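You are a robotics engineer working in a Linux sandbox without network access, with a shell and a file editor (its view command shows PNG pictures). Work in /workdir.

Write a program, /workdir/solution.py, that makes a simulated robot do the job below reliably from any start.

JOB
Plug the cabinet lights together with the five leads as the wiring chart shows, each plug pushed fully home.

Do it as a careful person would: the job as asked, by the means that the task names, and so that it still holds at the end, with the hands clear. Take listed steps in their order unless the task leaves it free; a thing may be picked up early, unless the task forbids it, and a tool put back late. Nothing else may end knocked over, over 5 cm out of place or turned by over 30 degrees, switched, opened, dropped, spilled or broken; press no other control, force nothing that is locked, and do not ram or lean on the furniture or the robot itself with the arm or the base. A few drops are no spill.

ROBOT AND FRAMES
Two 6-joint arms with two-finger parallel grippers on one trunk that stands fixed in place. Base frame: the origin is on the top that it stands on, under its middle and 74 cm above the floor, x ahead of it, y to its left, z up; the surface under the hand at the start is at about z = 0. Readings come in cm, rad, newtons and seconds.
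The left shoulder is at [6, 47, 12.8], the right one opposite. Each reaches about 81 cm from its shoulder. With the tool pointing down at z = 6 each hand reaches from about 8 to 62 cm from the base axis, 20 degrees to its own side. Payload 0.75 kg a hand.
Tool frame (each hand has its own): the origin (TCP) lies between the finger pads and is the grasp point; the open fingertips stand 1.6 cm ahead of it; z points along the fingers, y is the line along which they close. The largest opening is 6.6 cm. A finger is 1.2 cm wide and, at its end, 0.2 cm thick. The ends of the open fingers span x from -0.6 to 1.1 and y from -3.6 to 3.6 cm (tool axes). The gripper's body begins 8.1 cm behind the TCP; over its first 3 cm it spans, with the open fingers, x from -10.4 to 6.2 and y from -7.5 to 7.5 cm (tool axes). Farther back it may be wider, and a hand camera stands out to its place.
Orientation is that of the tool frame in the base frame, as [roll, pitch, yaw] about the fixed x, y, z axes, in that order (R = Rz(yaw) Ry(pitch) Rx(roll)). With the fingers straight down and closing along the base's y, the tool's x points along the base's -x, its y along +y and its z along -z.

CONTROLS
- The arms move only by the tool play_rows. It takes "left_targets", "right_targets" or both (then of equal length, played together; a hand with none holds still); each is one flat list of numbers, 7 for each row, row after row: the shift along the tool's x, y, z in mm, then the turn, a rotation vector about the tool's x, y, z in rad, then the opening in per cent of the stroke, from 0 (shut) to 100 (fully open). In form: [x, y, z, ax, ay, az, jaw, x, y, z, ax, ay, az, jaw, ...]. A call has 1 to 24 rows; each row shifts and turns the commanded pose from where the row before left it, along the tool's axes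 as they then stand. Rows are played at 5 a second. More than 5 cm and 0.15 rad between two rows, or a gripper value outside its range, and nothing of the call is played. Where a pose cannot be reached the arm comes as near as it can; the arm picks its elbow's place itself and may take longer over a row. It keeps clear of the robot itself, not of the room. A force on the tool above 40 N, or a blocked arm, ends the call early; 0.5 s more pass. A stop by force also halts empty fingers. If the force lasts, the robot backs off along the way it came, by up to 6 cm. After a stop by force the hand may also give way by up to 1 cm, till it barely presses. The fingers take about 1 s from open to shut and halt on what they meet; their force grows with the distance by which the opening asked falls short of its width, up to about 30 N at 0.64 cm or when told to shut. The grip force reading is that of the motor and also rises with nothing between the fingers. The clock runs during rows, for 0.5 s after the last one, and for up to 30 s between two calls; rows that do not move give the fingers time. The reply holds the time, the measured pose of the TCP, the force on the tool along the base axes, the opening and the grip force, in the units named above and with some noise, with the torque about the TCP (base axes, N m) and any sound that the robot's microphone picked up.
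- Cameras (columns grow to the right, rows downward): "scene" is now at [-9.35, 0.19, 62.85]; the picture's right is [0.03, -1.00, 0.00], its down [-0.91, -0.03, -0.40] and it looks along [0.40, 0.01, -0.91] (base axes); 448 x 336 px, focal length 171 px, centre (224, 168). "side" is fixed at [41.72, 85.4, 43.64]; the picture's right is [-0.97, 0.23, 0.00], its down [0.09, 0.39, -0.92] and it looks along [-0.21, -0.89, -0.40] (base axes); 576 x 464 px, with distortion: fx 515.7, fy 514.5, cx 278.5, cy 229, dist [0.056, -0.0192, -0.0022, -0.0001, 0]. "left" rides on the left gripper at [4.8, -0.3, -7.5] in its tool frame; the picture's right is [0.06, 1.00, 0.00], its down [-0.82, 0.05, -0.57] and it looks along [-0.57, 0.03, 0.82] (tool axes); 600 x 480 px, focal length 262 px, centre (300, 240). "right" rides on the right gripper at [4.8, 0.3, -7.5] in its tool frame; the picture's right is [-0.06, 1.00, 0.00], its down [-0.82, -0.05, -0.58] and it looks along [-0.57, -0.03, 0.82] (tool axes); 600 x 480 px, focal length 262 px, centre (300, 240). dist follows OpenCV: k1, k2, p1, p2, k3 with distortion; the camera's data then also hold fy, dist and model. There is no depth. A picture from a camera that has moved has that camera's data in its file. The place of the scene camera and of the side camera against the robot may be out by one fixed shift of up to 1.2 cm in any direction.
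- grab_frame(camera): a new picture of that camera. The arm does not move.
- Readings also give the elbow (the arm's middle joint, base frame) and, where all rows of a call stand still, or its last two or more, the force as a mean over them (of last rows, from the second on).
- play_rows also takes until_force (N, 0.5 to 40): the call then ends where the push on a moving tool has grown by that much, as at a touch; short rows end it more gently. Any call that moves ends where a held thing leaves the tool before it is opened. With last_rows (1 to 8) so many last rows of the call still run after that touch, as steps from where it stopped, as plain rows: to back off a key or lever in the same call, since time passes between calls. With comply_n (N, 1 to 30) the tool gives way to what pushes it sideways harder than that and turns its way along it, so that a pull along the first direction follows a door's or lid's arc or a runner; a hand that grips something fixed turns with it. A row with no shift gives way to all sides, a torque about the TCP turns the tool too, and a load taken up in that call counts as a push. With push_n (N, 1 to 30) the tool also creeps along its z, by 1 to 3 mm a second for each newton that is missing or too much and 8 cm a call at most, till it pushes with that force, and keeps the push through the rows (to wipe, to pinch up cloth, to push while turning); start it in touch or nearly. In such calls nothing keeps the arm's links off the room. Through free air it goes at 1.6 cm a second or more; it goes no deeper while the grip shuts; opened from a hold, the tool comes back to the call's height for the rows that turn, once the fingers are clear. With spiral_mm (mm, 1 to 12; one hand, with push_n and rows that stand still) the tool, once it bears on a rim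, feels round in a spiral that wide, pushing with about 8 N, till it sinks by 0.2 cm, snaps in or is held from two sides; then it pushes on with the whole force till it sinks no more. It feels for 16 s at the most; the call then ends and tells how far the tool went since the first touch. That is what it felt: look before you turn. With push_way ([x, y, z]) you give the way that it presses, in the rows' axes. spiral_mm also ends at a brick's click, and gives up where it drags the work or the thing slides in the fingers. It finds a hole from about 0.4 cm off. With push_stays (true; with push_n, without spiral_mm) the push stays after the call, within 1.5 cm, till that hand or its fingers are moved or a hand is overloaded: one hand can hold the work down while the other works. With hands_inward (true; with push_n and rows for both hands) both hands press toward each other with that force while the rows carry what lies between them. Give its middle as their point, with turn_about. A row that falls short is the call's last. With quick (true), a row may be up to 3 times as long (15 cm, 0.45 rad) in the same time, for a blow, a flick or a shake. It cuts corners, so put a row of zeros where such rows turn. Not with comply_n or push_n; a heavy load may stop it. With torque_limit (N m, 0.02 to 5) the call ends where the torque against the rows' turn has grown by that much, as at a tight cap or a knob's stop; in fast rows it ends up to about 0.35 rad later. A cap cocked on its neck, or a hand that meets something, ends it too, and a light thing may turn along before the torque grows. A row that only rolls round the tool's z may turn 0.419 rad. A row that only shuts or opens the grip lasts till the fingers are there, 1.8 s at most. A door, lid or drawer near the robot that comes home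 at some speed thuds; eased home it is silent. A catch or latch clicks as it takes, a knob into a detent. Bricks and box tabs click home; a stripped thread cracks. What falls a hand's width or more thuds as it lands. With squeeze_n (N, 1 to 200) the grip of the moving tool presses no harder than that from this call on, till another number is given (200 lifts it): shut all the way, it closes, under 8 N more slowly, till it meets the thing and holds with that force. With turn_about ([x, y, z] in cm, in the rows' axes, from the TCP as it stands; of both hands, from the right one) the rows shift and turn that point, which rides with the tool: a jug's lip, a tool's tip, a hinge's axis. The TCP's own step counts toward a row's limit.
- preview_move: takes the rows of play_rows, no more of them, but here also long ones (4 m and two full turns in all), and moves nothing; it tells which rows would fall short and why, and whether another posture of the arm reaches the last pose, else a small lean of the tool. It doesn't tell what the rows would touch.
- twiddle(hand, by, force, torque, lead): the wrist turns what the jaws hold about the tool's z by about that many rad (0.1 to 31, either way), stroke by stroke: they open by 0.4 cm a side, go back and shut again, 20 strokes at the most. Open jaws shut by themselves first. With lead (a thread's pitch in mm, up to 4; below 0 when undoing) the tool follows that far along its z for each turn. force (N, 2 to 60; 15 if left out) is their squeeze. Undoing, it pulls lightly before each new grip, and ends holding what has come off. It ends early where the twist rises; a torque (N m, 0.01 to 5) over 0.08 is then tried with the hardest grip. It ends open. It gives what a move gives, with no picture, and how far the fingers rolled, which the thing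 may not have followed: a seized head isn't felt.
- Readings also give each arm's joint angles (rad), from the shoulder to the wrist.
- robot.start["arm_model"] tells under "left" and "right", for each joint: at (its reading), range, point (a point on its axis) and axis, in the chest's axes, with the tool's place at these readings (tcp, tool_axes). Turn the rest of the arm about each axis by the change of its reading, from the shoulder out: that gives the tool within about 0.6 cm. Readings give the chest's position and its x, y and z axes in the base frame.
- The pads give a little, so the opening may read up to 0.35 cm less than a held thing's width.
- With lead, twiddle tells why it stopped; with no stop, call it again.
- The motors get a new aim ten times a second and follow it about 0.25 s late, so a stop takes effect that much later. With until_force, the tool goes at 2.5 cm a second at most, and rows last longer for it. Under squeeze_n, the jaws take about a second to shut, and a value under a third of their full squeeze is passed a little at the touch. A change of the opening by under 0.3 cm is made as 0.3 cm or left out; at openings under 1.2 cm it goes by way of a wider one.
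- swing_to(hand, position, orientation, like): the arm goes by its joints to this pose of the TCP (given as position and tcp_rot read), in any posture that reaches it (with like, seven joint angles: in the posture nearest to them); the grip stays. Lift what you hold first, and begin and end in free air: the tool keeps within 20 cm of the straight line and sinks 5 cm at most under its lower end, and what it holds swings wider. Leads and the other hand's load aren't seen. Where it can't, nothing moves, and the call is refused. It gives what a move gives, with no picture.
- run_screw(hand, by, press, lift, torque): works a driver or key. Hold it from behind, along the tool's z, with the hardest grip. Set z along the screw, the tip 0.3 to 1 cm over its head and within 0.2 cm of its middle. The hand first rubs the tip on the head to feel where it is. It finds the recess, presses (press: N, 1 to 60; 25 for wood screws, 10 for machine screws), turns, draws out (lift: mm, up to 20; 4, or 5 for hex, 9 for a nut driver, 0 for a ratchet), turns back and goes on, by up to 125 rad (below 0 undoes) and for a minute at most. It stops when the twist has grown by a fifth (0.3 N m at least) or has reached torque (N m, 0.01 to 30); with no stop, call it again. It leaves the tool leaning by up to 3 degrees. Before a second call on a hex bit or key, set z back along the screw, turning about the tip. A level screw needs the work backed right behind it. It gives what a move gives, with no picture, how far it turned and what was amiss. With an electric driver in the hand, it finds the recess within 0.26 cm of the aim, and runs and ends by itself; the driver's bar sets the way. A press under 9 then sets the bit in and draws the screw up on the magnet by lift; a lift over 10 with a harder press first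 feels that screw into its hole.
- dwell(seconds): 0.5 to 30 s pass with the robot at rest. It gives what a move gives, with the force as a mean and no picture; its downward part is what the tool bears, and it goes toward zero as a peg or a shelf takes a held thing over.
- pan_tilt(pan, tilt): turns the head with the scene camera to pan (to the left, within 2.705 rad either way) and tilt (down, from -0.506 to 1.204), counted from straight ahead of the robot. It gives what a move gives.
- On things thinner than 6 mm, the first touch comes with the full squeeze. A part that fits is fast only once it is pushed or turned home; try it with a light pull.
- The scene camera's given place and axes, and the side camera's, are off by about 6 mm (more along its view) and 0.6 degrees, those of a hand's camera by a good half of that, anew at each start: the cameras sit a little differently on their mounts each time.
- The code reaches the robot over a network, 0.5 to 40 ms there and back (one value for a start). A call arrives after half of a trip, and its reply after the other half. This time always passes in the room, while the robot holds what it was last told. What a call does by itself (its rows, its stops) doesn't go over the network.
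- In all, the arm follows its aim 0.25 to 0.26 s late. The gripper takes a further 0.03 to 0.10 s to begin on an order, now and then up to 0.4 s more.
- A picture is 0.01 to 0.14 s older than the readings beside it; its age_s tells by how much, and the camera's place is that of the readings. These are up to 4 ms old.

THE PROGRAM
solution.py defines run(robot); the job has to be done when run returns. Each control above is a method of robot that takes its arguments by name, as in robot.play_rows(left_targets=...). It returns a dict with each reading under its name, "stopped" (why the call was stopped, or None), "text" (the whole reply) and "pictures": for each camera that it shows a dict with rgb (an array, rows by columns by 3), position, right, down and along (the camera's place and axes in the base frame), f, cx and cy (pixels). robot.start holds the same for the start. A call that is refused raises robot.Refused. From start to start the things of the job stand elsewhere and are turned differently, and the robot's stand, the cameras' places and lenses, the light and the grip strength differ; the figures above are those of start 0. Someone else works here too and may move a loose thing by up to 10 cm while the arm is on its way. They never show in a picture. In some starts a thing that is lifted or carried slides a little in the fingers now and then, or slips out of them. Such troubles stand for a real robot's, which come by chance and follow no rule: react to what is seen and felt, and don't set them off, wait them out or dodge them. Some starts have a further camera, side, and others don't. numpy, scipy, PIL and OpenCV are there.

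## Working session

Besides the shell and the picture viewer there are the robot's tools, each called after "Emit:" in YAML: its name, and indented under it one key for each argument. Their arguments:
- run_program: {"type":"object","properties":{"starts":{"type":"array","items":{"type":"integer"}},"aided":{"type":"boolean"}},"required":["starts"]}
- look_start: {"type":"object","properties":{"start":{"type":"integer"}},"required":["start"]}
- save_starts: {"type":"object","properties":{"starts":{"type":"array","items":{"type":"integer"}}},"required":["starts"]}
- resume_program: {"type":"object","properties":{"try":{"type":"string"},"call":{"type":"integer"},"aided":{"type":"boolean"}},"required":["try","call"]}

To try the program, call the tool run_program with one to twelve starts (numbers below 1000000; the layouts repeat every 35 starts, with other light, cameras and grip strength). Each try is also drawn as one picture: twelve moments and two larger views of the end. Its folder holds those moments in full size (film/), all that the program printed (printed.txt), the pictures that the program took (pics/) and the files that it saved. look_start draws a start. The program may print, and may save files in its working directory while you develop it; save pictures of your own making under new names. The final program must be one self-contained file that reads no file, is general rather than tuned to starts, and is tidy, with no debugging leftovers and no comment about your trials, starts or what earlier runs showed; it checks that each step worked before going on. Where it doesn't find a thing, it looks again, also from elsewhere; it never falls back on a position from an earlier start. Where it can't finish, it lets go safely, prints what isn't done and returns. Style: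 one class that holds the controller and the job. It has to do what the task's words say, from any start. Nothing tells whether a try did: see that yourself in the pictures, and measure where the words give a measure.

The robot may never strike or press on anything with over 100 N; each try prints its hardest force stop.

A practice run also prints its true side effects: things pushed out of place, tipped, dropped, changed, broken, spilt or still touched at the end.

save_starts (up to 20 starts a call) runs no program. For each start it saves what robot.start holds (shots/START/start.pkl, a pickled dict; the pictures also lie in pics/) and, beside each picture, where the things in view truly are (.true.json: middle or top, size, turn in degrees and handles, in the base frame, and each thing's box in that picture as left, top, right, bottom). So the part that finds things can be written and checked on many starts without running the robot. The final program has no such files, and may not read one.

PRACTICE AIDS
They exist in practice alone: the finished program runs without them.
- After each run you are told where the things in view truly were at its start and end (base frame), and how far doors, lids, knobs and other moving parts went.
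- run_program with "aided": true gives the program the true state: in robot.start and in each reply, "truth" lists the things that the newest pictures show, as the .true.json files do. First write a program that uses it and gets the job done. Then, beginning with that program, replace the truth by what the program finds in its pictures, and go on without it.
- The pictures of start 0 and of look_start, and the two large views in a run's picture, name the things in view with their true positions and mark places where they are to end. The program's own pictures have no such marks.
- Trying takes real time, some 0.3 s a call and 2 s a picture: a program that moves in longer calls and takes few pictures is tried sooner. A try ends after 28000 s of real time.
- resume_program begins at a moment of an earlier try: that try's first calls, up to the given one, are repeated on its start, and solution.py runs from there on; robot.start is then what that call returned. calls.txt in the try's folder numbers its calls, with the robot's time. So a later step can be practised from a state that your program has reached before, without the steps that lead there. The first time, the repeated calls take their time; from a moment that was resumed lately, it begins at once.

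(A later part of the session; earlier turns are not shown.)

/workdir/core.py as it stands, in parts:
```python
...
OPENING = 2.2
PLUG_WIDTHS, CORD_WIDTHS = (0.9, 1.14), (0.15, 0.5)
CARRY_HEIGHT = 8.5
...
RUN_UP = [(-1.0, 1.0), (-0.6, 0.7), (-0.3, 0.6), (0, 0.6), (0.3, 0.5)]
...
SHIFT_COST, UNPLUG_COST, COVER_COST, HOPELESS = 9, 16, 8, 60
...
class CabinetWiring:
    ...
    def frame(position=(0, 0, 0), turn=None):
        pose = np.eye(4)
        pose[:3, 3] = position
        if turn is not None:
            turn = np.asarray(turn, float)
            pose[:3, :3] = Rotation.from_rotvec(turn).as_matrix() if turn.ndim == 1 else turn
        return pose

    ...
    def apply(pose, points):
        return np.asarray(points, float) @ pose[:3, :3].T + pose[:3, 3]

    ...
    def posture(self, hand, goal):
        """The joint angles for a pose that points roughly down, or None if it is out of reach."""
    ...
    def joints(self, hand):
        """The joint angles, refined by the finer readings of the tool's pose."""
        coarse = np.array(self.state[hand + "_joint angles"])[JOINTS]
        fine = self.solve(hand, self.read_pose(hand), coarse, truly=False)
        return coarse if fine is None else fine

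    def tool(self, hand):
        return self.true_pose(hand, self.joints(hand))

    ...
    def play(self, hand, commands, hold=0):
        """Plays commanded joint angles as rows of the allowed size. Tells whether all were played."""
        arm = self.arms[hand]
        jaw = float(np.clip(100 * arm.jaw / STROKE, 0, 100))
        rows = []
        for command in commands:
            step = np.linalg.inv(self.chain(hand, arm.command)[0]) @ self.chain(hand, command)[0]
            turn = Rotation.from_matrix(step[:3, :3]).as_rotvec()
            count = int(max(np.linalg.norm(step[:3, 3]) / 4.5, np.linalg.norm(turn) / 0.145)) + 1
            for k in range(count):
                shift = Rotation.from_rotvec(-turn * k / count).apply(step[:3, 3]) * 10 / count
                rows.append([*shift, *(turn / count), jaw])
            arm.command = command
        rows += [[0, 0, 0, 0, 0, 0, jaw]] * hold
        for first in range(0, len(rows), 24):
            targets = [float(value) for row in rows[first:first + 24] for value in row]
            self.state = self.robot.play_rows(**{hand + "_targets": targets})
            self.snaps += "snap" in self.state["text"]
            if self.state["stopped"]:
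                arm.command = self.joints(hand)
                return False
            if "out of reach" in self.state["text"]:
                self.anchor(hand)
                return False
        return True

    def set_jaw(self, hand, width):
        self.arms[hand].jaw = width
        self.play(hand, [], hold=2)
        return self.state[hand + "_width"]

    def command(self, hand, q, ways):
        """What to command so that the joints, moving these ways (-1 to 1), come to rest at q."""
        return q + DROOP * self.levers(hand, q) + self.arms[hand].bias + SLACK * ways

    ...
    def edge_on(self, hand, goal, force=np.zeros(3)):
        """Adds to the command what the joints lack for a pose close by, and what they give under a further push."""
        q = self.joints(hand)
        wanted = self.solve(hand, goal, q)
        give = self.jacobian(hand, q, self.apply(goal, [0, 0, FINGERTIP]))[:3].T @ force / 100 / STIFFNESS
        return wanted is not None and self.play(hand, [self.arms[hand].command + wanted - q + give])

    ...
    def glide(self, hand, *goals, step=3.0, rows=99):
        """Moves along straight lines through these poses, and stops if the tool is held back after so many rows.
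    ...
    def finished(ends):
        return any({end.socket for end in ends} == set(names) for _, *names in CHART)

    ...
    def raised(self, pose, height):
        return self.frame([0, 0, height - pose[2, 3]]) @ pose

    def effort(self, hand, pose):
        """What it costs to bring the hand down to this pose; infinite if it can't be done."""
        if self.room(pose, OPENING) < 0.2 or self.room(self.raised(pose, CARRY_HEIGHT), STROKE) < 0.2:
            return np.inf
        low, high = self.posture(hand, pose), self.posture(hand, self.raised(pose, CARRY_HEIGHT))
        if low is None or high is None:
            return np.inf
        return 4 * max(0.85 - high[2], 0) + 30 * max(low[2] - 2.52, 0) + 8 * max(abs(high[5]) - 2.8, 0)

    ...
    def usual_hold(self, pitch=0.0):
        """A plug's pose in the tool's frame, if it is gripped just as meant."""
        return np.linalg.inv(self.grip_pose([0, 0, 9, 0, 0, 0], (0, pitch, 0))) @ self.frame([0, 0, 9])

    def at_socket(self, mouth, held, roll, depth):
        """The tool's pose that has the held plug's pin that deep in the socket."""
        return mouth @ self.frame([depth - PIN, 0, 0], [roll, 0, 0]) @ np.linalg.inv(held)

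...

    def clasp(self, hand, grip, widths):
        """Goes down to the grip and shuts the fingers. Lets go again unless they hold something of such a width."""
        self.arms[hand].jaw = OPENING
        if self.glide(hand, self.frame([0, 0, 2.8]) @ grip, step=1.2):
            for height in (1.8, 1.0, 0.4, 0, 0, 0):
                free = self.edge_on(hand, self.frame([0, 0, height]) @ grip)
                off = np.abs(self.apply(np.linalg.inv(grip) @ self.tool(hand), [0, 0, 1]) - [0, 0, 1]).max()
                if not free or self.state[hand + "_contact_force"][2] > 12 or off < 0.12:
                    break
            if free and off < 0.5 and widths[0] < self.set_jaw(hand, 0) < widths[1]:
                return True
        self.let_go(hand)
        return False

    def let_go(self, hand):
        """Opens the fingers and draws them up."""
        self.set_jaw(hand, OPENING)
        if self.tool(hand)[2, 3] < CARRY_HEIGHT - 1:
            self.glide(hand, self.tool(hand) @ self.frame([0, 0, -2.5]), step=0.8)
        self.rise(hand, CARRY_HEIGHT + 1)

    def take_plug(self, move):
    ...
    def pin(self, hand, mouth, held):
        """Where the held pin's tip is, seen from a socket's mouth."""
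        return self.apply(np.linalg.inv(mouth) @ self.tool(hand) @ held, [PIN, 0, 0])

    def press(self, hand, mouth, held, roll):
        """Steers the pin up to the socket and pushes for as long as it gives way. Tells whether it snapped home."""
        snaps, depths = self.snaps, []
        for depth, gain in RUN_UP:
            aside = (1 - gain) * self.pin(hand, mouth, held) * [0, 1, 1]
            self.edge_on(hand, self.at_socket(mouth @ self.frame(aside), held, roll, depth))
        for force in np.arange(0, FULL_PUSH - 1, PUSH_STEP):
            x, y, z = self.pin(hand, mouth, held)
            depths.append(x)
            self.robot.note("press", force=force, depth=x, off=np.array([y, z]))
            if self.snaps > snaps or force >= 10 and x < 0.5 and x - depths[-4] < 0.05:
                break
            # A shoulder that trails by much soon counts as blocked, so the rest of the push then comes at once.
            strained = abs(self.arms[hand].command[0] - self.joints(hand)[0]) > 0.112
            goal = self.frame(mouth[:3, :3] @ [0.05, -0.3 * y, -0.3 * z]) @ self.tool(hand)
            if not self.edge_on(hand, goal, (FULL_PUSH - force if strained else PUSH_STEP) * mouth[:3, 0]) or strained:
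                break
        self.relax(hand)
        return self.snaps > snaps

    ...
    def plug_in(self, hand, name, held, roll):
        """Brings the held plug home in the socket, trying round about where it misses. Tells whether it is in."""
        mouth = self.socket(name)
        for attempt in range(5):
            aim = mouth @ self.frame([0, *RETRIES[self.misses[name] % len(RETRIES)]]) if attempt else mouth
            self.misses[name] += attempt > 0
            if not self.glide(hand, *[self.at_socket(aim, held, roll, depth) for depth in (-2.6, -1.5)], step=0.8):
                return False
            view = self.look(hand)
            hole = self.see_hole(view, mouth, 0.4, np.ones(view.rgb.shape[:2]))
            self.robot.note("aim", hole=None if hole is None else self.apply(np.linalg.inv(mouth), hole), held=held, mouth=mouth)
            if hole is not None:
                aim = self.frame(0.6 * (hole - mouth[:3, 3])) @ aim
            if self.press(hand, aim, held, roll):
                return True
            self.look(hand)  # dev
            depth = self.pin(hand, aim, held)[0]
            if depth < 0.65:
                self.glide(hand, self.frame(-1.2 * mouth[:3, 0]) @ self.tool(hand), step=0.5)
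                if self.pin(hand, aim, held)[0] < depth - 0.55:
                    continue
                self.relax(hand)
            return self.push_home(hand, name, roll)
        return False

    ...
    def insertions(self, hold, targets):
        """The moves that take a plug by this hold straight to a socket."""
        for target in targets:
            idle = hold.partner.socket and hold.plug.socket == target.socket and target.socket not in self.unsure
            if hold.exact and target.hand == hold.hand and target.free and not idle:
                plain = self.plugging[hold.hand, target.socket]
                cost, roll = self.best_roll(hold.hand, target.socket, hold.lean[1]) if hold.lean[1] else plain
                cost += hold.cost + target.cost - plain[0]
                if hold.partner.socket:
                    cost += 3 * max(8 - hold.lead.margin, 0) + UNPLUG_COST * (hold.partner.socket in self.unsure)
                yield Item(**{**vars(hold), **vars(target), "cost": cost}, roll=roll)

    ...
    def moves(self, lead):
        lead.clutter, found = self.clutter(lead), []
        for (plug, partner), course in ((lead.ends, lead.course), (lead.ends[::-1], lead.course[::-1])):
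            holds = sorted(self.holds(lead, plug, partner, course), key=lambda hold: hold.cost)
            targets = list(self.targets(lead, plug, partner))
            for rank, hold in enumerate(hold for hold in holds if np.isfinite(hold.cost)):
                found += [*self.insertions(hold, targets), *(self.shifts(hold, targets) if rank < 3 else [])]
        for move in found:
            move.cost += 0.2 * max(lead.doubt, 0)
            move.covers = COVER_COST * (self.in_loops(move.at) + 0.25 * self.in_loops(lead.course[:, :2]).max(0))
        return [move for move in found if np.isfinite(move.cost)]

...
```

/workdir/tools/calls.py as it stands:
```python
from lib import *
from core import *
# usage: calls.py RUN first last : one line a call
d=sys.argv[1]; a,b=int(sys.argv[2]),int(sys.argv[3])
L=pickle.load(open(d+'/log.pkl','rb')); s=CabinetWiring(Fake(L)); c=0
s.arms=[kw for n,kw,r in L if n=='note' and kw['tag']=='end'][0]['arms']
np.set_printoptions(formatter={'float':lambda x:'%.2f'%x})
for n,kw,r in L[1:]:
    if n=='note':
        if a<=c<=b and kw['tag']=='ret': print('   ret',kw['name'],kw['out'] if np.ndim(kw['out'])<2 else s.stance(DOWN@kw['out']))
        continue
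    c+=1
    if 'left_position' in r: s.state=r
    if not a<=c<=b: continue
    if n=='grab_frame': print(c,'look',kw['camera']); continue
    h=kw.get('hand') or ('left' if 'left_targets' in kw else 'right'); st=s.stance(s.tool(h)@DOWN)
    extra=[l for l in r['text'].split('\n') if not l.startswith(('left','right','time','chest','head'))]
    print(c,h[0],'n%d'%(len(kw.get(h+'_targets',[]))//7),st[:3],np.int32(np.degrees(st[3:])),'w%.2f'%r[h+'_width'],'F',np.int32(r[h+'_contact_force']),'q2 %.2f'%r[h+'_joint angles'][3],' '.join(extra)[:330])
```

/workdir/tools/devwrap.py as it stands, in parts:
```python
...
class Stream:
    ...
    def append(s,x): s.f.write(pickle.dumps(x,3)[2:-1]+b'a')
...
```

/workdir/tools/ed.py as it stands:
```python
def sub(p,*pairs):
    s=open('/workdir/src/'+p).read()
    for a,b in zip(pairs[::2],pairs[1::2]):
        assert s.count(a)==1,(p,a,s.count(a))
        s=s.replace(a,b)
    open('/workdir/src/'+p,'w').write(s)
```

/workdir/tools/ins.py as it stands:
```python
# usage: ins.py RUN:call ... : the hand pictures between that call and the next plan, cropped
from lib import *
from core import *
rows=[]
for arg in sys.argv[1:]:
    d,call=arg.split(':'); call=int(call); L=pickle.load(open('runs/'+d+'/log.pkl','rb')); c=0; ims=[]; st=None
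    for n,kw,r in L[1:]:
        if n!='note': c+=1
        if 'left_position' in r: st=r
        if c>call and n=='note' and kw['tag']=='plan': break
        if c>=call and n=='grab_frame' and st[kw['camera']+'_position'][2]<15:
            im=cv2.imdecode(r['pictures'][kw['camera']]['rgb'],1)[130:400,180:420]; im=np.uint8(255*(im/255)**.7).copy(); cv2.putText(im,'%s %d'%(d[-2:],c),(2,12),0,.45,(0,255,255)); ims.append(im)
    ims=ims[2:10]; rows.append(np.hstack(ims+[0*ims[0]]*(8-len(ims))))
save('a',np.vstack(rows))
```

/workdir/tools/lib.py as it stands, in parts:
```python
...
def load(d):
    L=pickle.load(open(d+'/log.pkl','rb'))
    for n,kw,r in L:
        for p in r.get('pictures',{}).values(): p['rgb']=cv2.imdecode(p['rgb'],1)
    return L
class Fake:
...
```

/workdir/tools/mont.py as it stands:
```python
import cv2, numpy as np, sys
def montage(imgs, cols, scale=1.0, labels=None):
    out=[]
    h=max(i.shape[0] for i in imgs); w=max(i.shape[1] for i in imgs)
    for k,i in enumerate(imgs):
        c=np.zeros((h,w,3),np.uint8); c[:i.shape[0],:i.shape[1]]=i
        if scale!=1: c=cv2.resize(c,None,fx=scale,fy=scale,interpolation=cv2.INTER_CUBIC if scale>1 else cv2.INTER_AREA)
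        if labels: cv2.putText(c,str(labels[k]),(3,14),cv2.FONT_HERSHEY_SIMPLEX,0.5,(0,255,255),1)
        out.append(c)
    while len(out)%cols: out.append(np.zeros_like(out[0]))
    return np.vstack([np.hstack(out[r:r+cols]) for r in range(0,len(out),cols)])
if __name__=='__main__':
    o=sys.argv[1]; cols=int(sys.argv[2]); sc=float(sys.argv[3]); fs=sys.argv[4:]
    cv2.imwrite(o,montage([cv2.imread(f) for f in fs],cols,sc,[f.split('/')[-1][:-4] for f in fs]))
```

```bash
cd /workdir && cat > tmp/st.py <<'E'
from lib import *
from core import *
A=[];B=[]
for d in sys.argv[1:]:
    L=pickle.load(open(d+'/log.pkl','rb')); R=[]; marks=[]
    for n,kw,r in L[1:]:
        if n=='note':
            if kw['tag']=='ret' and kw['name']=='press': marks.append(len(R)-1)
            continue
        h='left' if 'left_targets' in kw else 'right'
        R.append((h,r.get('stopped'),r.get(h+'_contact_force'),r.get(h+'_position'),r.get(h+'_width')))
    for i in marks:
        # relax is R[i]; the push before is R[i-1]
        (A if R[i-1][1] else B).append([*R[i-2][2],*R[i-1][2],*R[i][2]])
    # openings after shove
    s=''
    for i in marks:
        if R[i+3][4] and R[i+3][4]>2:
            s+=' %s%s:%s'%('S' if R[i-1][1] else '-','S' if R[i+1][1] else '-',','.join('%.1f'%(R[k][3][2]-R[i+2][3][2]) for k in range(i+3,i+8)))
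    print(d[-7:],s)
for X in (A,B): print(len(X),np.mean(X,0).round(1),np.std(X,0).round(1))
E
./py tmp/st.py runs/022_start*; ./py tools/calls.py runs/022_start26 445 468
```

```text
start16  -S:0.2,0.3,0.2,0.3,0.3 --:0.0,-0.0,-0.2,-0.2,-0.1 --:0.0,0.0,-0.1,-0.1,-0.1 --:-0.0,-0.1,-0.0,-0.0,-0.0 --:0.0,0.0,-0.2,-0.1,-0.1 --:0.0,0.0,-0.1,-0.2,-0.2 SS:0.4,0.4,-0.1,-0.1,-0.1 --:-0.0,-0.0,-0.0,-0.0,-0.0 --:0.0,-0.0,-0.0,-0.0,-0.1 -S:0.2,0.2,0.2,0.2,0.2
start17  --:-0.0,-0.2,-0.4,-0.5,-0.6 -S:0.2,0.3,0.3,-0.1,-0.1 SS:0.3,0.1,-0.2,-0.3,-0.3 --:0.0,-0.1,-0.1,0.0,0.0 -S:0.2,0.5,0.3,0.0,0.0 --:0.3,-0.3,-0.3,-0.2,-0.1 --:-0.0,-0.0,-0.2,-0.2,-0.2 --:0.0,-0.0,-0.0,-0.0,-0.0 --:0.0,-0.2,-0.2,0.1,0.1 --:0.0,0.0,-0.3,-0.3,-0.3
start19  -S:0.4,0.4,0.4,-0.1,-0.1 --:-0.0,-0.0,0.2,0.2,0.2 --:0.0,0.0,0.0,0.0,0.0 --:0.0,-0.0,-0.0,-0.0,-0.1 --:0.1,-0.2,-0.5,-0.5,-0.6 --:0.0,-0.0,-0.1,-0.1,-0.1 -S:0.4,0.5,-0.1,-0.2,-0.1 --:0.0,0.0,0.1,0.1,0.1 -S:0.3,0.4,0.4,0.2,0.2 --:0.0,-0.0,-0.1,-0.1,-0.1
start20  --:0.0,-0.0,-0.1,-0.0,-0.0 --:0.0,0.1,0.1,0.0,0.0 SS:0.2,0.3,0.1,0.1,0.2 --:0.0,0.0,0.0,-0.0,-0.0 --:-0.2,-0.2,0.1,0.2,0.2 --:-0.0,-0.0,0.0,0.0,0.0 --:-0.0,-0.1,0.1,0.2,0.2 --:0.0,-0.0,-0.1,-0.3,-0.3 -S:0.2,0.3,0.3,0.2,0.2
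start21  --:0.0,-0.1,0.1,0.1,0.1 --:0.0,0.0,-0.1,0.1,0.1 --:0.0,0.0,-0.3,-0.4,-0.4 --:-0.0,0.0,-0.0,-0.1,-0.1 -S:0.4,0.2,0.1,0.2,0.2 --:0.0,0.0,0.0,-0.1,-0.2 SS:0.3,0.3,0.2,0.0,0.0 --:0.0,0.0,0.0,-0.1,-0.1 S-:0.0,-0.1,-0.3,-0.3,-0.3 --:0.0,0.0,0.0,0.0,0.0
start22  -S:0.2,0.3,0.2,-0.0,-0.0 --:-0.0,-0.0,-0.0,0.0,0.0 SS:0.2,0.3,0.3,0.3,0.3 --:0.0,0.0,-0.0,0.1,0.0 --:0.0,0.0,-0.1,0.0,0.0 --:0.0,-0.2,0.1,0.1,0.1 --:0.0,-0.1,-0.3,-0.2,-0.1 --:0.0,0.0,0.0,-0.0,-0.0 --:0.0,0.0,0.1,0.1,0.2
start23  SS:0.4,0.4,0.1,0.1,0.2 --:-0.0,-0.1,0.0,0.0,0.1 --:-0.0,-0.0,0.1,0.1,0.1 --:0.0,-0.1,-0.1,-0.0,-0.1 -S:0.3,0.6,0.5,0.2,0.2 --:0.0,0.1,0.0,0.1,0.1 S-:0.1,0.1,0.1,0.1,0.2 --:0.0,0.0,-0.1,-0.0,0.0 -S:0.7,0.9,-0.3,-0.4,-0.5 --:-0.0,0.0,-0.0,0.0,0.0
start24  --:-0.0,-0.2,0.0,0.0,0.0 -S:0.2,0.4,0.0,0.0,0.1 SS:0.4,0.1,-0.1,-0.1,-0.0 --:0.0,-0.0,-0.0,-0.0,-0.0 --:0.0,-0.0,0.0,0.1,0.1 --:0.0,-0.0,-0.2,-0.2,-0.1 -S:-0.0,1.9,0.2,-0.8,-0.9 --:0.0,-0.1,-0.5,-0.5,-0.4 -S:0.3,0.2,0.0,-0.2,-0.2 --:0.0,0.0,0.0,0.0,0.0
start25  --:0.0,0.0,-0.0,-0.1,-0.1 --:0.0,-0.1,-0.1,-0.1,-0.1 --:0.0,-0.0,-0.4,0.1,0.1 --:0.0,0.0,0.0,0.1,0.0 SS:0.2,1.4,0.2,0.1,0.1 S-:0.0,-0.2,-0.2,0.0,0.0 --:0.0,-0.1,-0.3,-0.3,-0.3 -S:0.5,0.5,0.5,0.2,0.2 SS:0.4,0.5,0.5,0.3,0.3 --:0.0,0.0,-0.2,-0.0,-0.0
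start26  SS:0.3,0.5,0.5,0.5,0.3 --:0.0,0.0,-0.0,-0.0,-0.0 --:0.0,0.0,0.1,0.1,0.1 --:0.1,-0.0,-0.1,0.1,0.1 --:-0.2,-0.4,-0.6,-0.6,-0.6 --:0.0,0.0,0.0,0.0,0.0 --:0.0,0.0,0.0,-0.2,-0.1 -S:0.4,1.3,0.4,-0.5,-0.6 --:0.0,0.0,-0.0,-0.1,-0.1 -S:0.1,0.2,0.4,0.4,0.4 --:-0.0,-0.0,-0.0,0.2,0.2
16 [-21.2   0.3  -2.5  -0.   -2.1  -0.8  -0.6  -1.2  -8.9] [4.1 5.3 2.3 2.3 3.9 2.  2.7 4.8 3.1]
97 [-17.8   0.2  -2.4 -20.    0.6  -3.3   0.1  -0.6  -1.4] [4.3 5.  3.5 4.2 4.6 4.  2.3 3.4 2.5]
445 r n1 [33.21 -26.32 4.33] [0 0 0] w1.08 F [-8 -3  0] q2 2.05 stops so far: 3
446 r n1 [33.23 -26.30 4.35] [0 0 0] w1.08 F [-11  -3   0] q2 2.04 stops so far: 3
447 r n1 [33.23 -26.30 4.36] [0 0 0] w1.08 F [-13  -1  -1] q2 2.04 stops so far: 3
448 r n1 [33.24 -26.29 4.37] [0 1 0] w1.08 F [-16  -2   0] q2 2.04 stops so far: 3
449 r n1 [33.32 -26.30 4.48] [0 1 0] w1.08 F [-17  -2  -1] q2 2.04 stops so far: 3
450 r n1 [33.36 -26.27 4.55] [0 1 0] w1.08 F [-19  -1   2] q2 2.03 stops so far: 3
451 r n1 [33.51 -26.26 4.63] [0 0 0] w1.08 F [-21  -1   2] q2 2.03 stops so far: 3
452 r n1 [33.79 -26.28 4.78] [0 0 0] w1.08 F [-19   1   4] q2 2.02 stops so far: 3
453 r n1 [34.50 -26.35 5.15] [0 0 0] w1.08 F [-22  -2   2] q2 2.01 stops so far: 3
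454 r n1 [34.50 -26.35 5.15] [0 0 0] w1.08 F [-25   1   4] q2 2.01 stops so far: 3
455 r n1 [34.50 -26.34 5.15] [0 0 0] w1.08 F [-30  -1   7] q2 2.01 stops so far: 3
456 r n1 [34.50 -26.34 5.15] [0 0 0] w1.08 F [-33   0  11] q2 2.01 stops so far: 3
457 r n2 [34.50 -26.37 5.15] [0 0 0] w1.08 F [0 0 0] q2 2.01 stops so far: 3
   ret press False
458 look right
459 r n2 [34.51 -26.35 5.15] [0 0 0] w2.13 F [0 0 1] q2 2.01 stops so far: 3
460 r n1 [34.35 -26.38 4.91] [0 0 0] w2.17 F [2 1 0] q2 2.02 stops so far: 3
461 r n1 [34.11 -26.31 4.78] [0 0 0] w2.17 F [0 0 1] q2 2.03 stops so far: 3
462 r n1 [33.89 -26.43 4.55] [0 0 0] w2.17 F [1 0 1] q2 2.03 stops so far: 3
463 r n2 [33.80 -26.51 4.51] [0 0 0] w0.00 F [ 0 -1  1] q2 2.03 stops so far: 3
   ret push_home False
   ret plug_in False
464 r n3 [32.39 -26.45 4.59] [0 0 0] w0.00 F [4 2 0] q2 2.08 stops so far: 3
465 r n2 [32.34 -26.46 4.56] [0 0 0] w2.20 F [ 3  2 -1] q2 2.08 stops so far: 3
466 r n5 [32.25 -26.44 6.97] [0 0 0] w2.20 F [ 0  0 -2] q2 2.04 stops so far: 3
467 r n3 [32.18 -26.50 9.57] [0 0 0] w2.20 F [ 0  0 -4] q2 2.00 stops so far: 3
   ret put_aside None
   ret connect False
468 r n3 [32.10 -26.48 12.02] [0 0 0] w2.20 F [-2  0 -2] q2 1.96 stops so far: 3
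```

```bash
cd /workdir && ./py tools/ins.py 022_start20:398 022_start20:657 022_start23:535 022_start26:403 && ./py tools/rep.py 2 runs/022_start20 | sed -E 's/STOP\[[^]]*\] /S /g' | grep -E '^c(398|657)'; ./py tools/rep.py 2 runs/022_start23 | sed -E 's/STOP\[[^]]*\] /S /g' | grep -E '^c(535)'; ./py tools/rep.py 2 runs/022_start26 | sed -E 's/STOP\[[^]]*\] /S /g' | grep -E '^c(403)'
```

```text
c398 [w-3 w-1 r-5] l w (31,22,90°) >lig A lean(-0.2, 0, 0) roll $18 P[20 22] z0.61 p0 hole[ 0.1  -0.13] P(10N 0.45 MISS c447) 0.23 0.47 0.47 0.46 0.45 [-0.04 -0.01] hole[ 0.11 -0.15] P(10N 0.48 MISS c461) 0.29 0.50 0.49 0.48 0.48 [ 0.13 -0.02] hole[ 0.11 -0.14] P(10N 0.46 MISS c475) 0.20 0.47 0.47 0.46 0.46 [0.02 0.01] hole[ 0.11 -0.13] P(10N 0.48 MISS c489) 0.35 0.50 0.49 0.49 0.48 [ 0.04 -0.06] hole[ 0.1  -0.11] P(10N 0.47 MISS c503) 0.20 0.48 0.48 0.46 0.47 [-0.05 -0.04] ASIDE 
c657 [w-3 w'20 r-5] r w (22,-3,215°) >lig A high $9 z0.67 p0 hole[-0.01  0.03] S P(5N -1.16 MISS c701) -1.14 -1.16 -1.16 [ 0.76 -0.34] hole[-0.13  0.04] P(10N -0.84 MISS c715) -0.83 -0.83 -0.83 -0.84 -0.84 [ 0.56 -0.24] hole[-0.03  0.02] P(10N -0.53 MISS c729) -0.55 -0.55 -0.54 -0.53 -0.53 [ 0.14 -0.09] hole[-0.07  0.02] P(18N -0.34 MISS c746) -0.53 -0.49 -0.47 -0.45 -0.39 -0.37 -0.36 -0.34 [-0.14 -0.27] S wiggle:1 push_home:1 S S 
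c535 [w-4 w'-2 y-2] r w (28,-30,305°) >lig C high $4 z0.93 p-6 hole[-0.03  0.03] P(10N 0.20 MISS c569) 0.13 0.16 0.16 0.16 0.20 [-0.15 -0.02] hole[-0.03  0.08] P(10N 0.11 MISS c583) 0.12 0.11 0.11 0.11 0.11 [ 0.01 -0.14] hole[-0.03  0.07] P(20N 1.03) 0.11 0.20 0.29 0.38 0.46 0.54 0.58 0.89 1.03 [ 0.01 -0.14] 
c403 [w-3 w3 y-3] r w (20,-10,260°) >lig C high $10 P[16 -2] z1.52 p-9 hole[0.02 0.06] P(25N 1.16 MISS c457) -0.16 -0.15 -0.15 -0.14 -0.06 -0.01 0.13 0.42 1.16 1.16 1.16 [ 0.09 -0.22] push_home:0 ASIDE 
```

View /workdir/tmp/a.png

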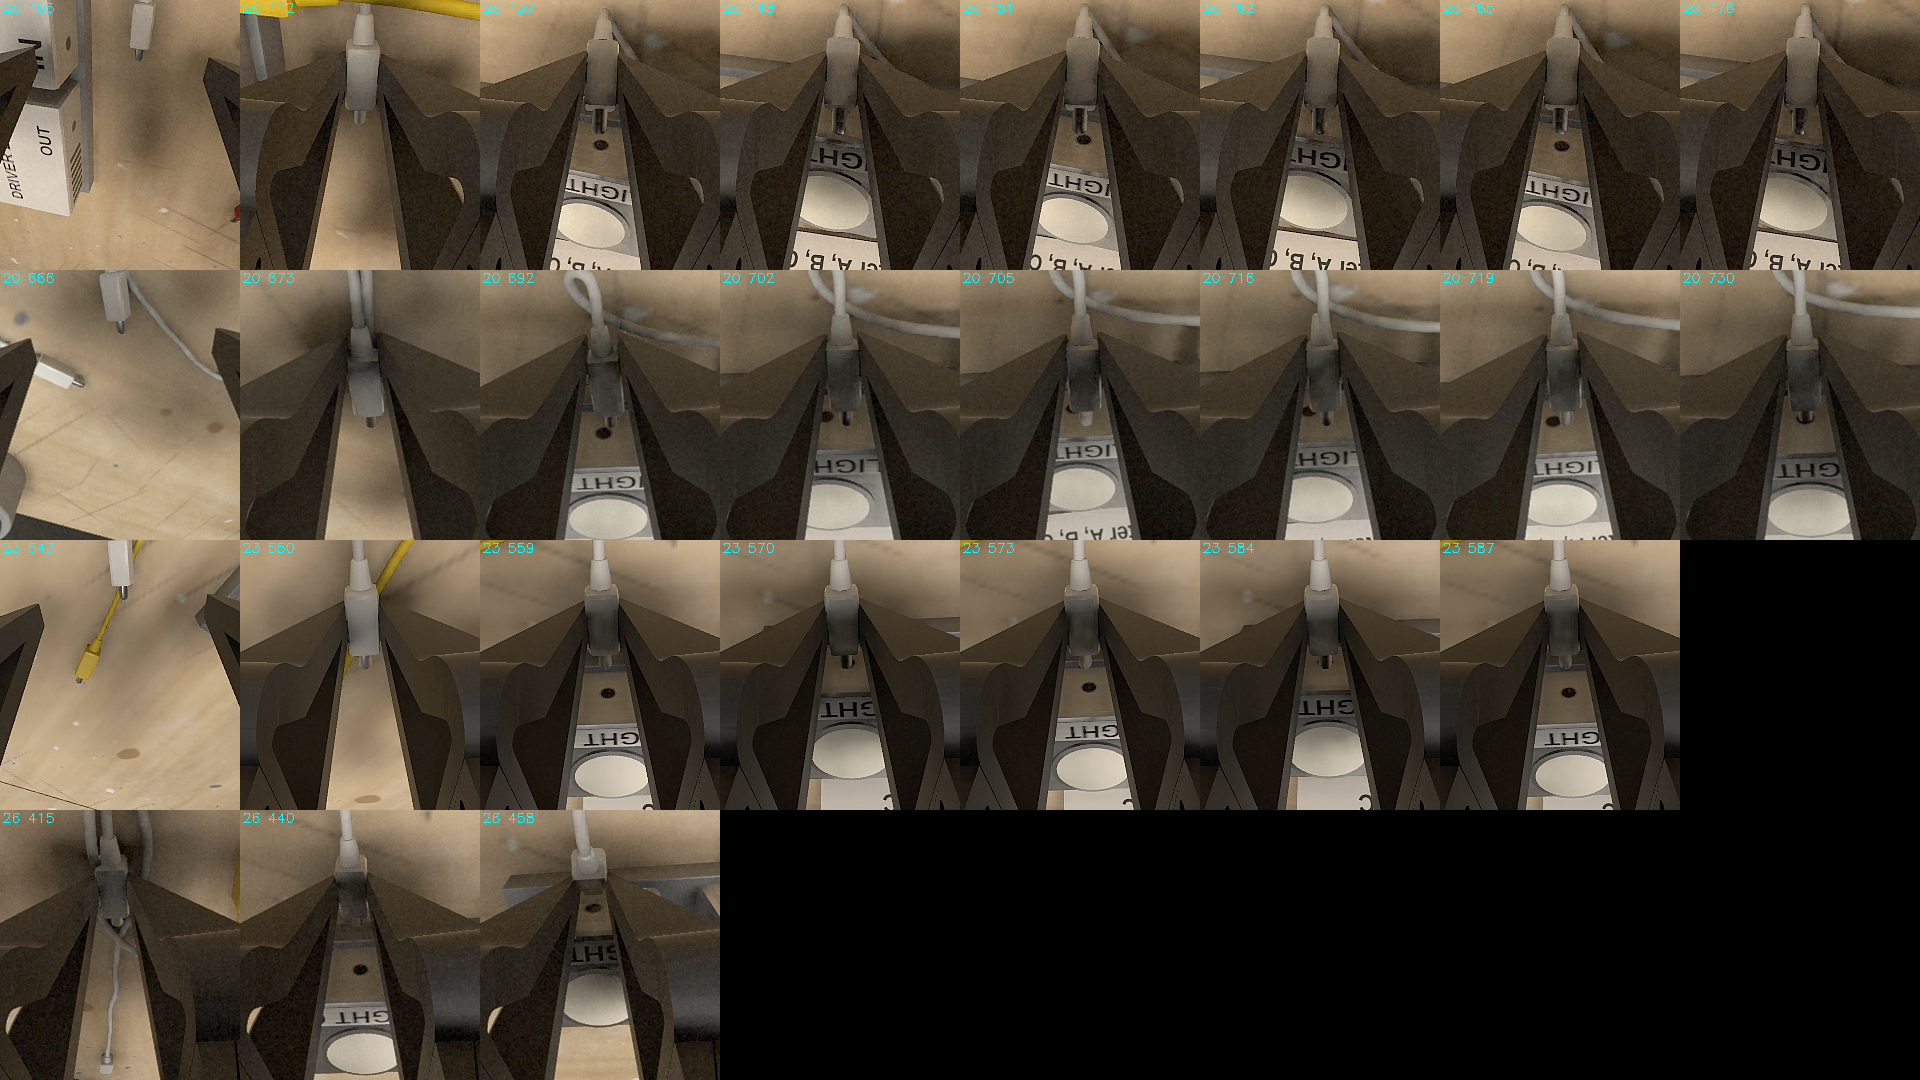

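```bash
cd /workdir && ./py tools/calls.py runs/022_start23 240 260; ./py tools/calls.py runs/022_start21 236 246; ./py tools/calls.py runs/022_start21 952 964;  ./py tools/calls.py runs/022_start20 672 702
```

```text
240 look right
   ret inspect [29.83 -23.37 0.64 0.02 0.00 4.66]
241 r n5 [29.83 -23.53 4.38] [  0   0 -93] w2.20 F [0 0 2] q2 2.09 stops so far: 3
242 r n1 [29.90 -23.40 3.72] [  0   0 -93] w2.20 F [1 0 1] q2 2.10 stops so far: 3
243 r n1 [29.71 -23.48 2.84] [  0   0 -93] w2.20 F [0 0 1] q2 2.12 stops so far: 3
244 r n1 [29.72 -23.47 2.07] [  0   0 -93] w2.20 F [0 0 1] q2 2.13 stops so far: 3
245 r n1 [29.69 -23.48 1.87] [  0   0 -93] w2.20 F [0 0 1] q2 2.13 stops so far: 3
246 r n1 [29.87 -23.48 1.85] [  0   0 -93] w2.20 F [ 0 -1  0] q2 2.13 stops so far: 3
247 r n2 [29.88 -23.50 1.80] [  0   0 -93] w1.08 F [-2 -1  2] q2 2.13 stops so far: 3
   ret clasp True
   ret take_plug [-0.13 0.00 -1.16 0.00 0.00 0.00]
   ret take [-0.13 0.00 -1.16 0.00 0.00 0.00]
248 look right
249 r n3 [29.94 -23.44 4.33] [  0   0 -92] w1.08 F [ 0  0 -2] q2 2.09 stops so far: 3
250 r n3 [29.79 -23.47 7.87] [  0   0 -92] w0.00 F [ 0  0 -3] q2 2.04 stops so far: 3 stopped in row 3 (right hand): the held thing left the tool; the commanded pose is now the measured one
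251 r n2 [29.76 -23.42 7.91] [  0   0 -92] w2.20 F [0 0 0] q2 2.04 stops so far: 3
252 r n3 [29.91 -23.18 10.16] [  0   1 -92] w2.20 F [ 0  0 -3] q2 2.00 stops so far: 3
   ret carry False
   ret connect False
253 r n3 [29.93 -23.11 12.59] [  1   1 -92] w2.20 F [ 0  0 -3] q2 1.96 stops so far: 3
254 r n0 [29.89 -23.05 12.59] [  0   1 -92] w2.20 F [0 0 0] q2 1.96 stops so far: 3
255 r n14 [31.91 -8.85 19.80] [0 0 0] w6.56 F [-2 -5 -2] q2 1.16 stops so far: 3
256 look right
257 r n4 [22.18 -8.92 19.69] [0 0 0] w6.56 F [3 7 2] q2 1.42 stops so far: 3
258 look right
259 r n3 [17.21 -9.03 19.76] [ 0 14  0] w6.56 F [3 5 0] q2 1.44 stops so far: 3
260 look right
236 look right
237 r n5 [25.92 -39.82 26.07] [0 0 0] w6.60 F [2 2 2] q2 1.94 
   ret take_plug None
   ret take None
238 l n0 [25.75 40.04 25.98] [0 0 0] w6.60 F [0 0 0] q2 1.93 
239 l n10 [31.82 8.87 19.82] [0 0 0] w6.60 F [-5  6 -3] q2 1.18 
240 look left
241 l n4 [21.97 8.95 19.83] [0 0 0] w6.60 F [ 3 -6  2] q2 1.44 
242 look left
243 l n3 [16.96 8.96 20.02] [ 0 14  0] w6.60 F [0 0 1] q2 1.46 
244 look left
245 l n7 [17.04 29.00 20.14] [ 0 14  0] w6.60 F [ 2 -4  1] q2 2.07 
246 look left
952 look right
   ret inspect [14.88 -12.08 0.68 0.22 0.00 1.78]
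953 r n5 [14.96 -11.96 4.52] [  0   0 101] w2.22 F [0 0 3] q2 2.00 stops so far: 8
954 r n1 [14.95 -12.03 3.68] [  0   0 101] w2.22 F [0 0 2] q2 2.01 stops so far: 8
955 r n1 [14.94 -12.01 2.84] [  0   0 102] w2.22 F [0 0 2] q2 2.02 stops so far: 8
956 r n1 [14.73 -12.00 2.23] [  0   0 102] w2.22 F [0 0 2] q2 2.03 stops so far: 8
957 r n1 [14.74 -11.94 1.90] [  0   0 102] w2.22 F [0 0 2] q2 2.03 stops so far: 8
958 r n2 [14.72 -11.96 1.87] [  0   0 102] w1.53 F [0 1 5] q2 2.03 stops so far: 8
959 r n2 [14.68 -11.98 1.79] [  0   0 102] w2.22 F [0 0 2] q2 2.04 stops so far: 8
960 r n5 [14.64 -11.96 4.22] [  0   0 102] w2.22 F [ 0 -1 -3] q2 2.00 stops so far: 8
961 r n5 [14.53 -11.98 9.41] [  0   0 102] w2.22 F [ 0  0 -3] q2 1.92 stops so far: 8
   ret clasp False
   ret take_plug None
   ret take None
962 r n3 [14.50 -12.00 11.94] [  0   0 102] w2.22 F [ 0  0 -3] q2 1.87 stops so far: 8
963 r n0 [14.51 -11.98 11.95] [  0   0 102] w2.22 F [0 0 0] q2 1.87 stops so far: 8
964 r n24 [31.96 -9.08 20.20] [0 0 0] w6.60 F [-4 -5 -2] q2 1.19 stops so far: 8
672 r n2 [22.26 -3.25 2.00] [   0    0 -140] w1.09 F [2 0 8] q2 1.51 stops so far: 3
   ret clasp True
   ret take_plug [-0.03 0.00 -1.33 0.00 -0.00 0.00]
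   ret take [-0.03 0.00 -1.33 0.00 -0.00 0.00]
673 look right
674 r n3 [22.13 -3.45 4.06] [   0    0 -140] w1.09 F [ 0  0 -3] q2 1.50 stops so far: 3
675 r n3 [22.72 -1.60 6.67] [   0    0 -140] w1.09 F [-2 -6  0] q2 1.36 stops so far: 3
676 r n3 [23.04 -0.45 8.25] [   0    0 -140] w1.09 F [-3 -7  0] q2 1.26 stops so far: 3
677 r n3 [23.14 -0.70 7.92] [   0    0 -155] w1.09 F [2 8 0] q2 1.27 stops so far: 3
678 r n2 [23.94 -1.07 8.02] [   0    0 -171] w1.09 F [ 2  6 -1] q2 1.27 stops so far: 3
679 r n2 [24.52 -1.35 8.01] [  0   0 173] w1.09 F [2 7 0] q2 1.28 stops so far: 3
680 r n2 [25.22 -1.72 8.05] [  0   0 157] w1.09 F [3 8 0] q2 1.28 stops so far: 3
681 r n2 [25.54 -2.06 8.09] [  0   0 141] w1.09 F [ 1  4 -1] q2 1.29 stops so far: 3
682 r n2 [26.27 -2.41 8.13] [  0   0 126] w1.09 F [2 7 0] q2 1.29 stops so far: 3
683 r n2 [26.71 -2.67 8.11] [  0   0 110] w1.09 F [4 7 0] q2 1.30 stops so far: 3
684 r n2 [27.26 -3.07 8.11] [ 0  0 94] w1.09 F [ 2  7 -1] q2 1.30 stops so far: 3
685 r n2 [27.83 -3.46 8.05] [ 0  0 79] w1.09 F [ 2  4 -1] q2 1.31 stops so far: 3
686 r n2 [28.39 -3.76 8.09] [ 0  0 63] w1.09 F [ 3  6 -1] q2 1.31 stops so far: 3
687 r n2 [28.91 -4.15 8.10] [ 0  0 48] w1.09 F [3 7 0] q2 1.32 stops so far: 3
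688 r n2 [29.42 -4.53 8.20] [ 0  0 32] w1.09 F [ 1  1 -1] q2 1.32 stops so far: 3
689 r n2 [29.99 -4.84 8.22] [ 0  0 16] w1.09 F [ 0  1 -1] q2 1.32 stops so far: 3
690 r n3 [30.66 -5.02 8.23] [0 0 0] w1.09 F [4 6 0] q2 1.32 stops so far: 3
   ret carry True
691 r n8 [31.52 -4.98 4.63] [0 0 1] w1.09 F [-4 -6  0] q2 1.35 stops so far: 3
692 look right
693 r n1 [32.00 -5.02 4.68] [0 0 1] w1.09 F [-6 -5  0] q2 1.33 stops so far: 3
694 r n1 [32.02 -4.85 4.62] [0 0 1] w1.09 F [-5 -3  1] q2 1.31 stops so far: 3
695 r n1 [32.01 -4.77 4.62] [0 0 1] w1.09 F [-11  -7   0] q2 1.31 stops so far: 3
696 r n1 [32.01 -4.61 4.56] [0 1 1] w1.08 F [-17  -9   1] q2 1.30 stops so far: 3
697 r n1 [32.09 -4.42 4.42] [0 1 2] w1.09 F [-22 -12   3] q2 1.28 stops so far: 3
698 r n1 [32.08 -4.41 4.42] [0 1 2] w1.09 F [-22  -5   3] q2 1.28 stops so far: 3
699 r n1 [32.08 -4.40 4.42] [0 1 2] w1.09 F [-24  -7  -1] q2 1.28 stops so far: 3
700 r n2 [32.36 -4.70 4.36] [0 0 2] w1.08 F [-3 -5 -1] q2 1.28 stops so far: 4 stopped in row 2 (right hand): the arm was blocked; the commanded pose is now the measured one
701 r n2 [32.40 -4.31 4.79] [0 0 2] w1.08 F [ 0 -1 -2] q2 1.27 stops so far: 4
   ret press False
702 look right
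```

```bash
cd /workdir && cat > tmp/mg.py <<'E'
from lib import *
from core import *
M=[];lag=[]
for d in sys.argv[1:]:
    L=pickle.load(open(d+'/log.pkl','rb')); m=[]
    for n,kw,r in L[1:]:
        if n=='note' and kw['tag']=='plan':
            f=[l for l in kw['leads'] if CabinetWiring.finished(l.ends) and l.colour=='white']
            if f: m.append('%.0f/%.0f'%(min(l.margin for l in f),max(l.doubt for l in f)))
    print(d[-7:],' '.join(m))
E
./py tmp/mg.py runs/022_start*; cat > tmp/tr.py <<'E'
from lib import *
d,a,b=sys.argv[1],int(sys.argv[2]),int(sys.argv[3]); at=np.array(eval(sys.argv[4]))
L=pickle.load(open(d+'/log.pkl','rb')); c=0
for n,kw,r in L[1:]:
    if n=='note': continue
    c+=1
    P=[t for t in r.get('truth',[]) if 'plug' in t['name']]
    if a<=c<=b and P:
        t=min(P,key=lambda t:np.linalg.norm(np.array(t['centre'])-at)); print(c,t['centre'],t.get('tilt'),'snap' in r['text'],end=' | ')
E
./py tmp/tr.py runs/022_start21 834 860 "[33.5,4.5,3.4]"; cat tools/ed.py; cat tools/resume.py
```

```text
start16 36/-5 51/-4 38/-4 38/-4 38/-4 28/-4 39/-4 38/-4 27/-4
start17 47/-5 50/-4 45/-4 50/-4 37/-4 25/-4 24/-4 34/-4 37/-4 24/-4
start19 44/-5 51/-5 50/-5 43/-5 50/-5 48/-3 44/-3 44/-3 38/-3
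start20 50/-4 39/-4 26/-4 40/19 43/21 43/19 23/18 29/23
start21 30/-4 31/-4 51/-3 45/-5 43/-4 39/-4 40/-4 38/-4 33/-4 22/-3
start22 53/-4 41/-4 53/-4 53/-3 53/-3 53/-3 43/-3 53/-3 48/-3 27/-3
start23 35/-5 32/-4 27/-5 36/-5 36/-5 38/-4 40/1 32/-4 32/-4 50/-4 36/-4
start24 50/-4 48/-4 31/-4 30/-4 31/-4 43/-2 23/-2 28/-2 28/-3
start25 47/-4 48/-4 47/-3 46/-4 46/-4 47/-4 45/-4 48/-4 48/-4 26/-3
start26 25/-5 25/-4 26/-4 25/-4 25/-5 25/-4 24/-4 50/-5 51/-4 20/-4 29/-4
834 [33.1, 4.5, 3.4] 90 False | 835 [33.2, 4.5, 3.4] 90 False | 836 [33.2, 4.5, 3.4] 90 False | 837 [33.4, 4.5, 3.4] 91 False | 838 [33.4, 4.5, 3.4] 91 False | 839 [33.4, 4.5, 3.4] 91 False | 840 [33.4, 4.5, 3.4] 91 False | 841 [33.4, 4.5, 3.4] 91 False | 842 [33.4, 4.5, 3.4] 91 False | 843 [33.4, 4.5, 3.4] 91 False | 844 [33.4, 4.5, 3.3] 93 False | 845 [33.4, 4.6, 3.2] 96 False | 846 [33.3, 4.5, 3.2] 96 False | 847 [33.3, 4.5, 3.3] 94 False | 848 [33.3, 4.5, 3.3] 94 False | 849 [33.3, 4.5, 3.3] 94 False | 850 [33.3, 4.5, 3.3] 94 False | 851 [33.3, 4.5, 3.3] 94 False | 852 [33.3, 4.5, 3.3] 94 False | 853 [33.3, 4.5, 3.3] 94 False | 854 [33.3, 4.5, 3.3] 94 False | 855 [33.3, 4.5, 3.3] 94 False | 856 [33.3, 4.5, 3.3] 94 False | 857 [33.3, 4.5, 3.3] 94 False | 858 [33.3, 4.5, 3.3] 94 False | 859 [33.3, 4.5, 3.3] 94 False | 860 [33.3, 4.5, 3.3] 94 False | def sub(p,*pairs):
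    s=open('/workdir/src/'+p).read()
    for a,b in zip(pairs[::2],pairs[1::2]):
        assert s.count(a)==1,(p,a,s.count(a))
        s=s.replace(a,b)
    open('/workdir/src/'+p,'w').write(s)
# usage: resume.py RUN CALL MAIN.py : builds a dev solution.py that goes on from that call with the job's state as it was
from lib import *
from core import *
import base64,subprocess,zlib
d,call,main=sys.argv[1],int(sys.argv[2]),sys.argv[3]
L=pickle.load(open('runs/'+d+'/log.pkl','rb')); s=CabinetWiring(Fake(L)); c=0; X={}
for n,kw,r in L[1:]:
    if n=='note':
        if kw['tag']=='plan':
            s.arms=pickle.loads(kw['arms']); X.update(rail=kw['rail'],plugged=kw['plugged'],leads=kw['leads'],setbacks=kw['setbacks'],move=kw['move']); X.update(kw.get('more',{}))
            cmd={h:s.chain(h,s.arms[h].command)[0] for h in HANDS}
        if kw['tag']=='aim': X.update(held=kw['held'],mouth=kw['mouth'])
        if kw['tag']=='held': X.update(held=kw['held'])
        continue
    if c==call: break
    c+=1
    if 'left_position' in r: s.state=r
    if 'rail' not in X: continue
    for h in HANDS:
        if n=='play_rows' and h+'_targets' in kw:
            for row in np.reshape(kw[h+'_targets'],(-1,7)): cmd[h]=cmd[h]@s.frame(row[:3]/10,row[3:6]); s.arms[h].jaw=row[6]*STROKE/100
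            if r['stopped']: cmd[h]=s.read_pose(h)
        if n=='swing_to' and kw['hand']==h: cmd[h]=s.posed([*kw['position'],*kw['orientation']])
for h in HANDS: s.arms[h].command=s.solve(h,cmd[h],s.joints(h),truly=False)
X.update(arms=s.arms,state={k:v for k,v in s.state.items() if k!='pictures'})
start=dict(L[0][2]); start['pictures']={c:{k:v for k,v in p.items() if k!='rgb'} for c,p in start['pictures'].items()}
blob=base64.b64encode(zlib.compress(pickle.dumps((start,X)))).decode()
open('tmp/resumed.py','w').write('''import base64,zlib
def restore(r):
    start,X=pickle.loads(zlib.decompress(base64.b64decode(%r)))
    r.start=start; r.note('restart',start=start); s=CabinetWiring(r); s.__dict__.update(X); return s
'''%blob+open(main).read())
subprocess.run(['python3','tools/build.py','tmp/resumed.py']); print('built',len(blob))
```

```bash
cd /workdir && cat > tmp/e.py <<'E'
from ed import sub
sub('20_motion.py',
'''                arm.command = self.joints(hand)
                return False''','''                arm.command = self.command(hand, self.joints(hand), 0)
                return False''')
sub('60_hands.py',
'''        low, high = self.posture(hand, pose), self.posture(hand, self.raised(pose, CARRY_HEIGHT))
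''','''        low, high = self.posture(hand, pose), self.posture(hand, self.raised(pose, CARRY_HEIGHT + 1))
''',
'''    def clasp(self, hand, grip, widths):
        """Goes down to the grip and shuts the fingers. Lets go again unless they hold something of such a width."""
        self.arms[hand].jaw = OPENING
        if self.glide(hand, self.frame([0, 0, 2.8]) @ grip, step=1.2):
            for height in (1.8, 1.0, 0.4, 0, 0, 0):
                free = self.edge_on(hand, self.frame([0, 0, height]) @ grip)
                off = np.abs(self.apply(np.linalg.inv(grip) @ self.tool(hand), [0, 0, 1]) - [0, 0, 1]).max()
                if not free or self.state[hand + "_contact_force"][2] > 12 or off < 0.12:
                    break
            if free and off < 0.5 and widths[0] < self.set_jaw(hand, 0) < widths[1]:
                return True
        self.let_go(hand)
        return False
''','''    def close_in(self, hand, grip, heights):
        """Edges up to a grip by way of these heights over it, unless the fingers meet something. Tells if it got there."""
        for height in (*heights, 0, 0, 0):
            if not self.edge_on(hand, self.frame([0, 0, height]) @ grip):
                return False
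            off = np.abs(self.apply(np.linalg.inv(grip) @ self.tool(hand), [0, 0, 1]) - [0, 0, 1]).max()
            if off < 0.12 or self.state[hand + "_contact_force"][2] > 12:
                break
        return off < 0.5

    def clasp(self, hand, grip, widths):
        """Goes down to the grip and shuts the fingers. Lets go again unless they hold something of such a width."""
        self.arms[hand].jaw = OPENING
        if (self.glide(hand, self.frame([0, 0, 2.8]) @ grip, step=1.2) and self.close_in(hand, grip, (1.8, 1.0, 0.4))
                and widths[0] < self.set_jaw(hand, 0) < widths[1]):
            return True
        self.let_go(hand)
        return False
''',
'''            self.edge_on(hand, self.at_socket(mouth @ self.frame(aside), held, roll, depth))
''','''            self.edge_on(hand, self.at_socket(mouth @ self.frame(aside), held, roll, depth))
            if depth > -1 and self.pin(hand, mouth, held)[0] < depth - 0.65:
                break
''',
'''        self.set_jaw(hand, OPENING)
        for _ in range(3):
            self.edge_on(hand, self.at_socket(mouth, self.usual_hold(), roll, 0.65))
        return self.set_jaw(hand, 0) > PLUG_WIDTHS[0]
''','''        grip = self.at_socket(mouth, self.usual_hold(), roll, 0.65)
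        self.set_jaw(hand, OPENING)
        if self.close_in(hand, grip, (0,)):
            return self.set_jaw(hand, 0) > PLUG_WIDTHS[0]
        return self.clasp(hand, grip, PLUG_WIDTHS)
''',
'''                if self.pin(hand, aim, held)[0] < depth - 0.55:
                    continue
''','''                if self.pin(hand, aim, held)[0] < depth - 0.55:
                    # A pin that met the rail early has slid forward in the fingers.
                    held = held @ self.frame([max(-depth - 0.1, 0), 0, 0])
                    continue
''')
sub('70_plan.py',
'''                    cost += 3 * max(8 - hold.lead.margin, 0) + UNPLUG_COST * (hold.partner.socket in self.unsure)
''','''                    cost += 3 * max(8 - hold.lead.margin, 0)
''',
'''            move.cost += 0.2 * max(lead.doubt, 0)
''','''            move.cost += 0.2 * max(lead.doubt, 0) + UNPLUG_COST * (move.partner.socket in self.unsure)
''')
E
./py tmp/e.py; cat > tmp/ru.py <<'E'
from lib import *
from core import *
rows=[]
for d in sys.argv[1:]:
    L=pickle.load(open(d+'/log.pkl','rb')); s=CabinetWiring(Fake(L)); s.arms=[kw for n,kw,r in L if n=='note' and kw['tag']=='end'][0]['arms']; k=None
    for n,kw,r in L[1:]:
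        if n=='note':
            if kw['tag']=='aim': held,mouth=kw['held'],kw['mouth']; k=[]
            continue
        if 'left_position' in r: s.state=r
        if k is not None and n=='play_rows':
            h='left' if 'left_targets' in kw else 'right'; k.append(s.pin(h,mouth,held)[0]-RUN_UP[len(k)][0])
            if len(k)==5: rows.append(k); k=None
R=np.array(rows); print(len(R)); print(np.percentile(R,[0,2,5,10,50,90,100],axis=0).round(2)); print(R[R.min(1)<-.6].round(2))
E
./py tmp/ru.py runs/022_start*
```

```text
113
[[-0.24 -0.6  -0.91 -1.21 -1.44]
 [-0.2  -0.18 -0.4  -0.58 -0.85]
 [-0.18 -0.13 -0.15 -0.17 -0.4 ]
 [-0.15 -0.11 -0.11 -0.13 -0.32]
 [-0.04 -0.   -0.01 -0.06 -0.22]
 [ 0.06  0.1   0.09  0.02 -0.13]
 [ 0.23  0.18  0.21  0.18  0.07]]
[[-0.22 -0.6  -0.91 -1.21 -1.44]
 [-0.04 -0.22 -0.5  -0.82 -1.13]
 [-0.12 -0.13 -0.38 -0.54 -0.85]
 [ 0.23 -0.19 -0.41 -0.59 -0.83]]
```

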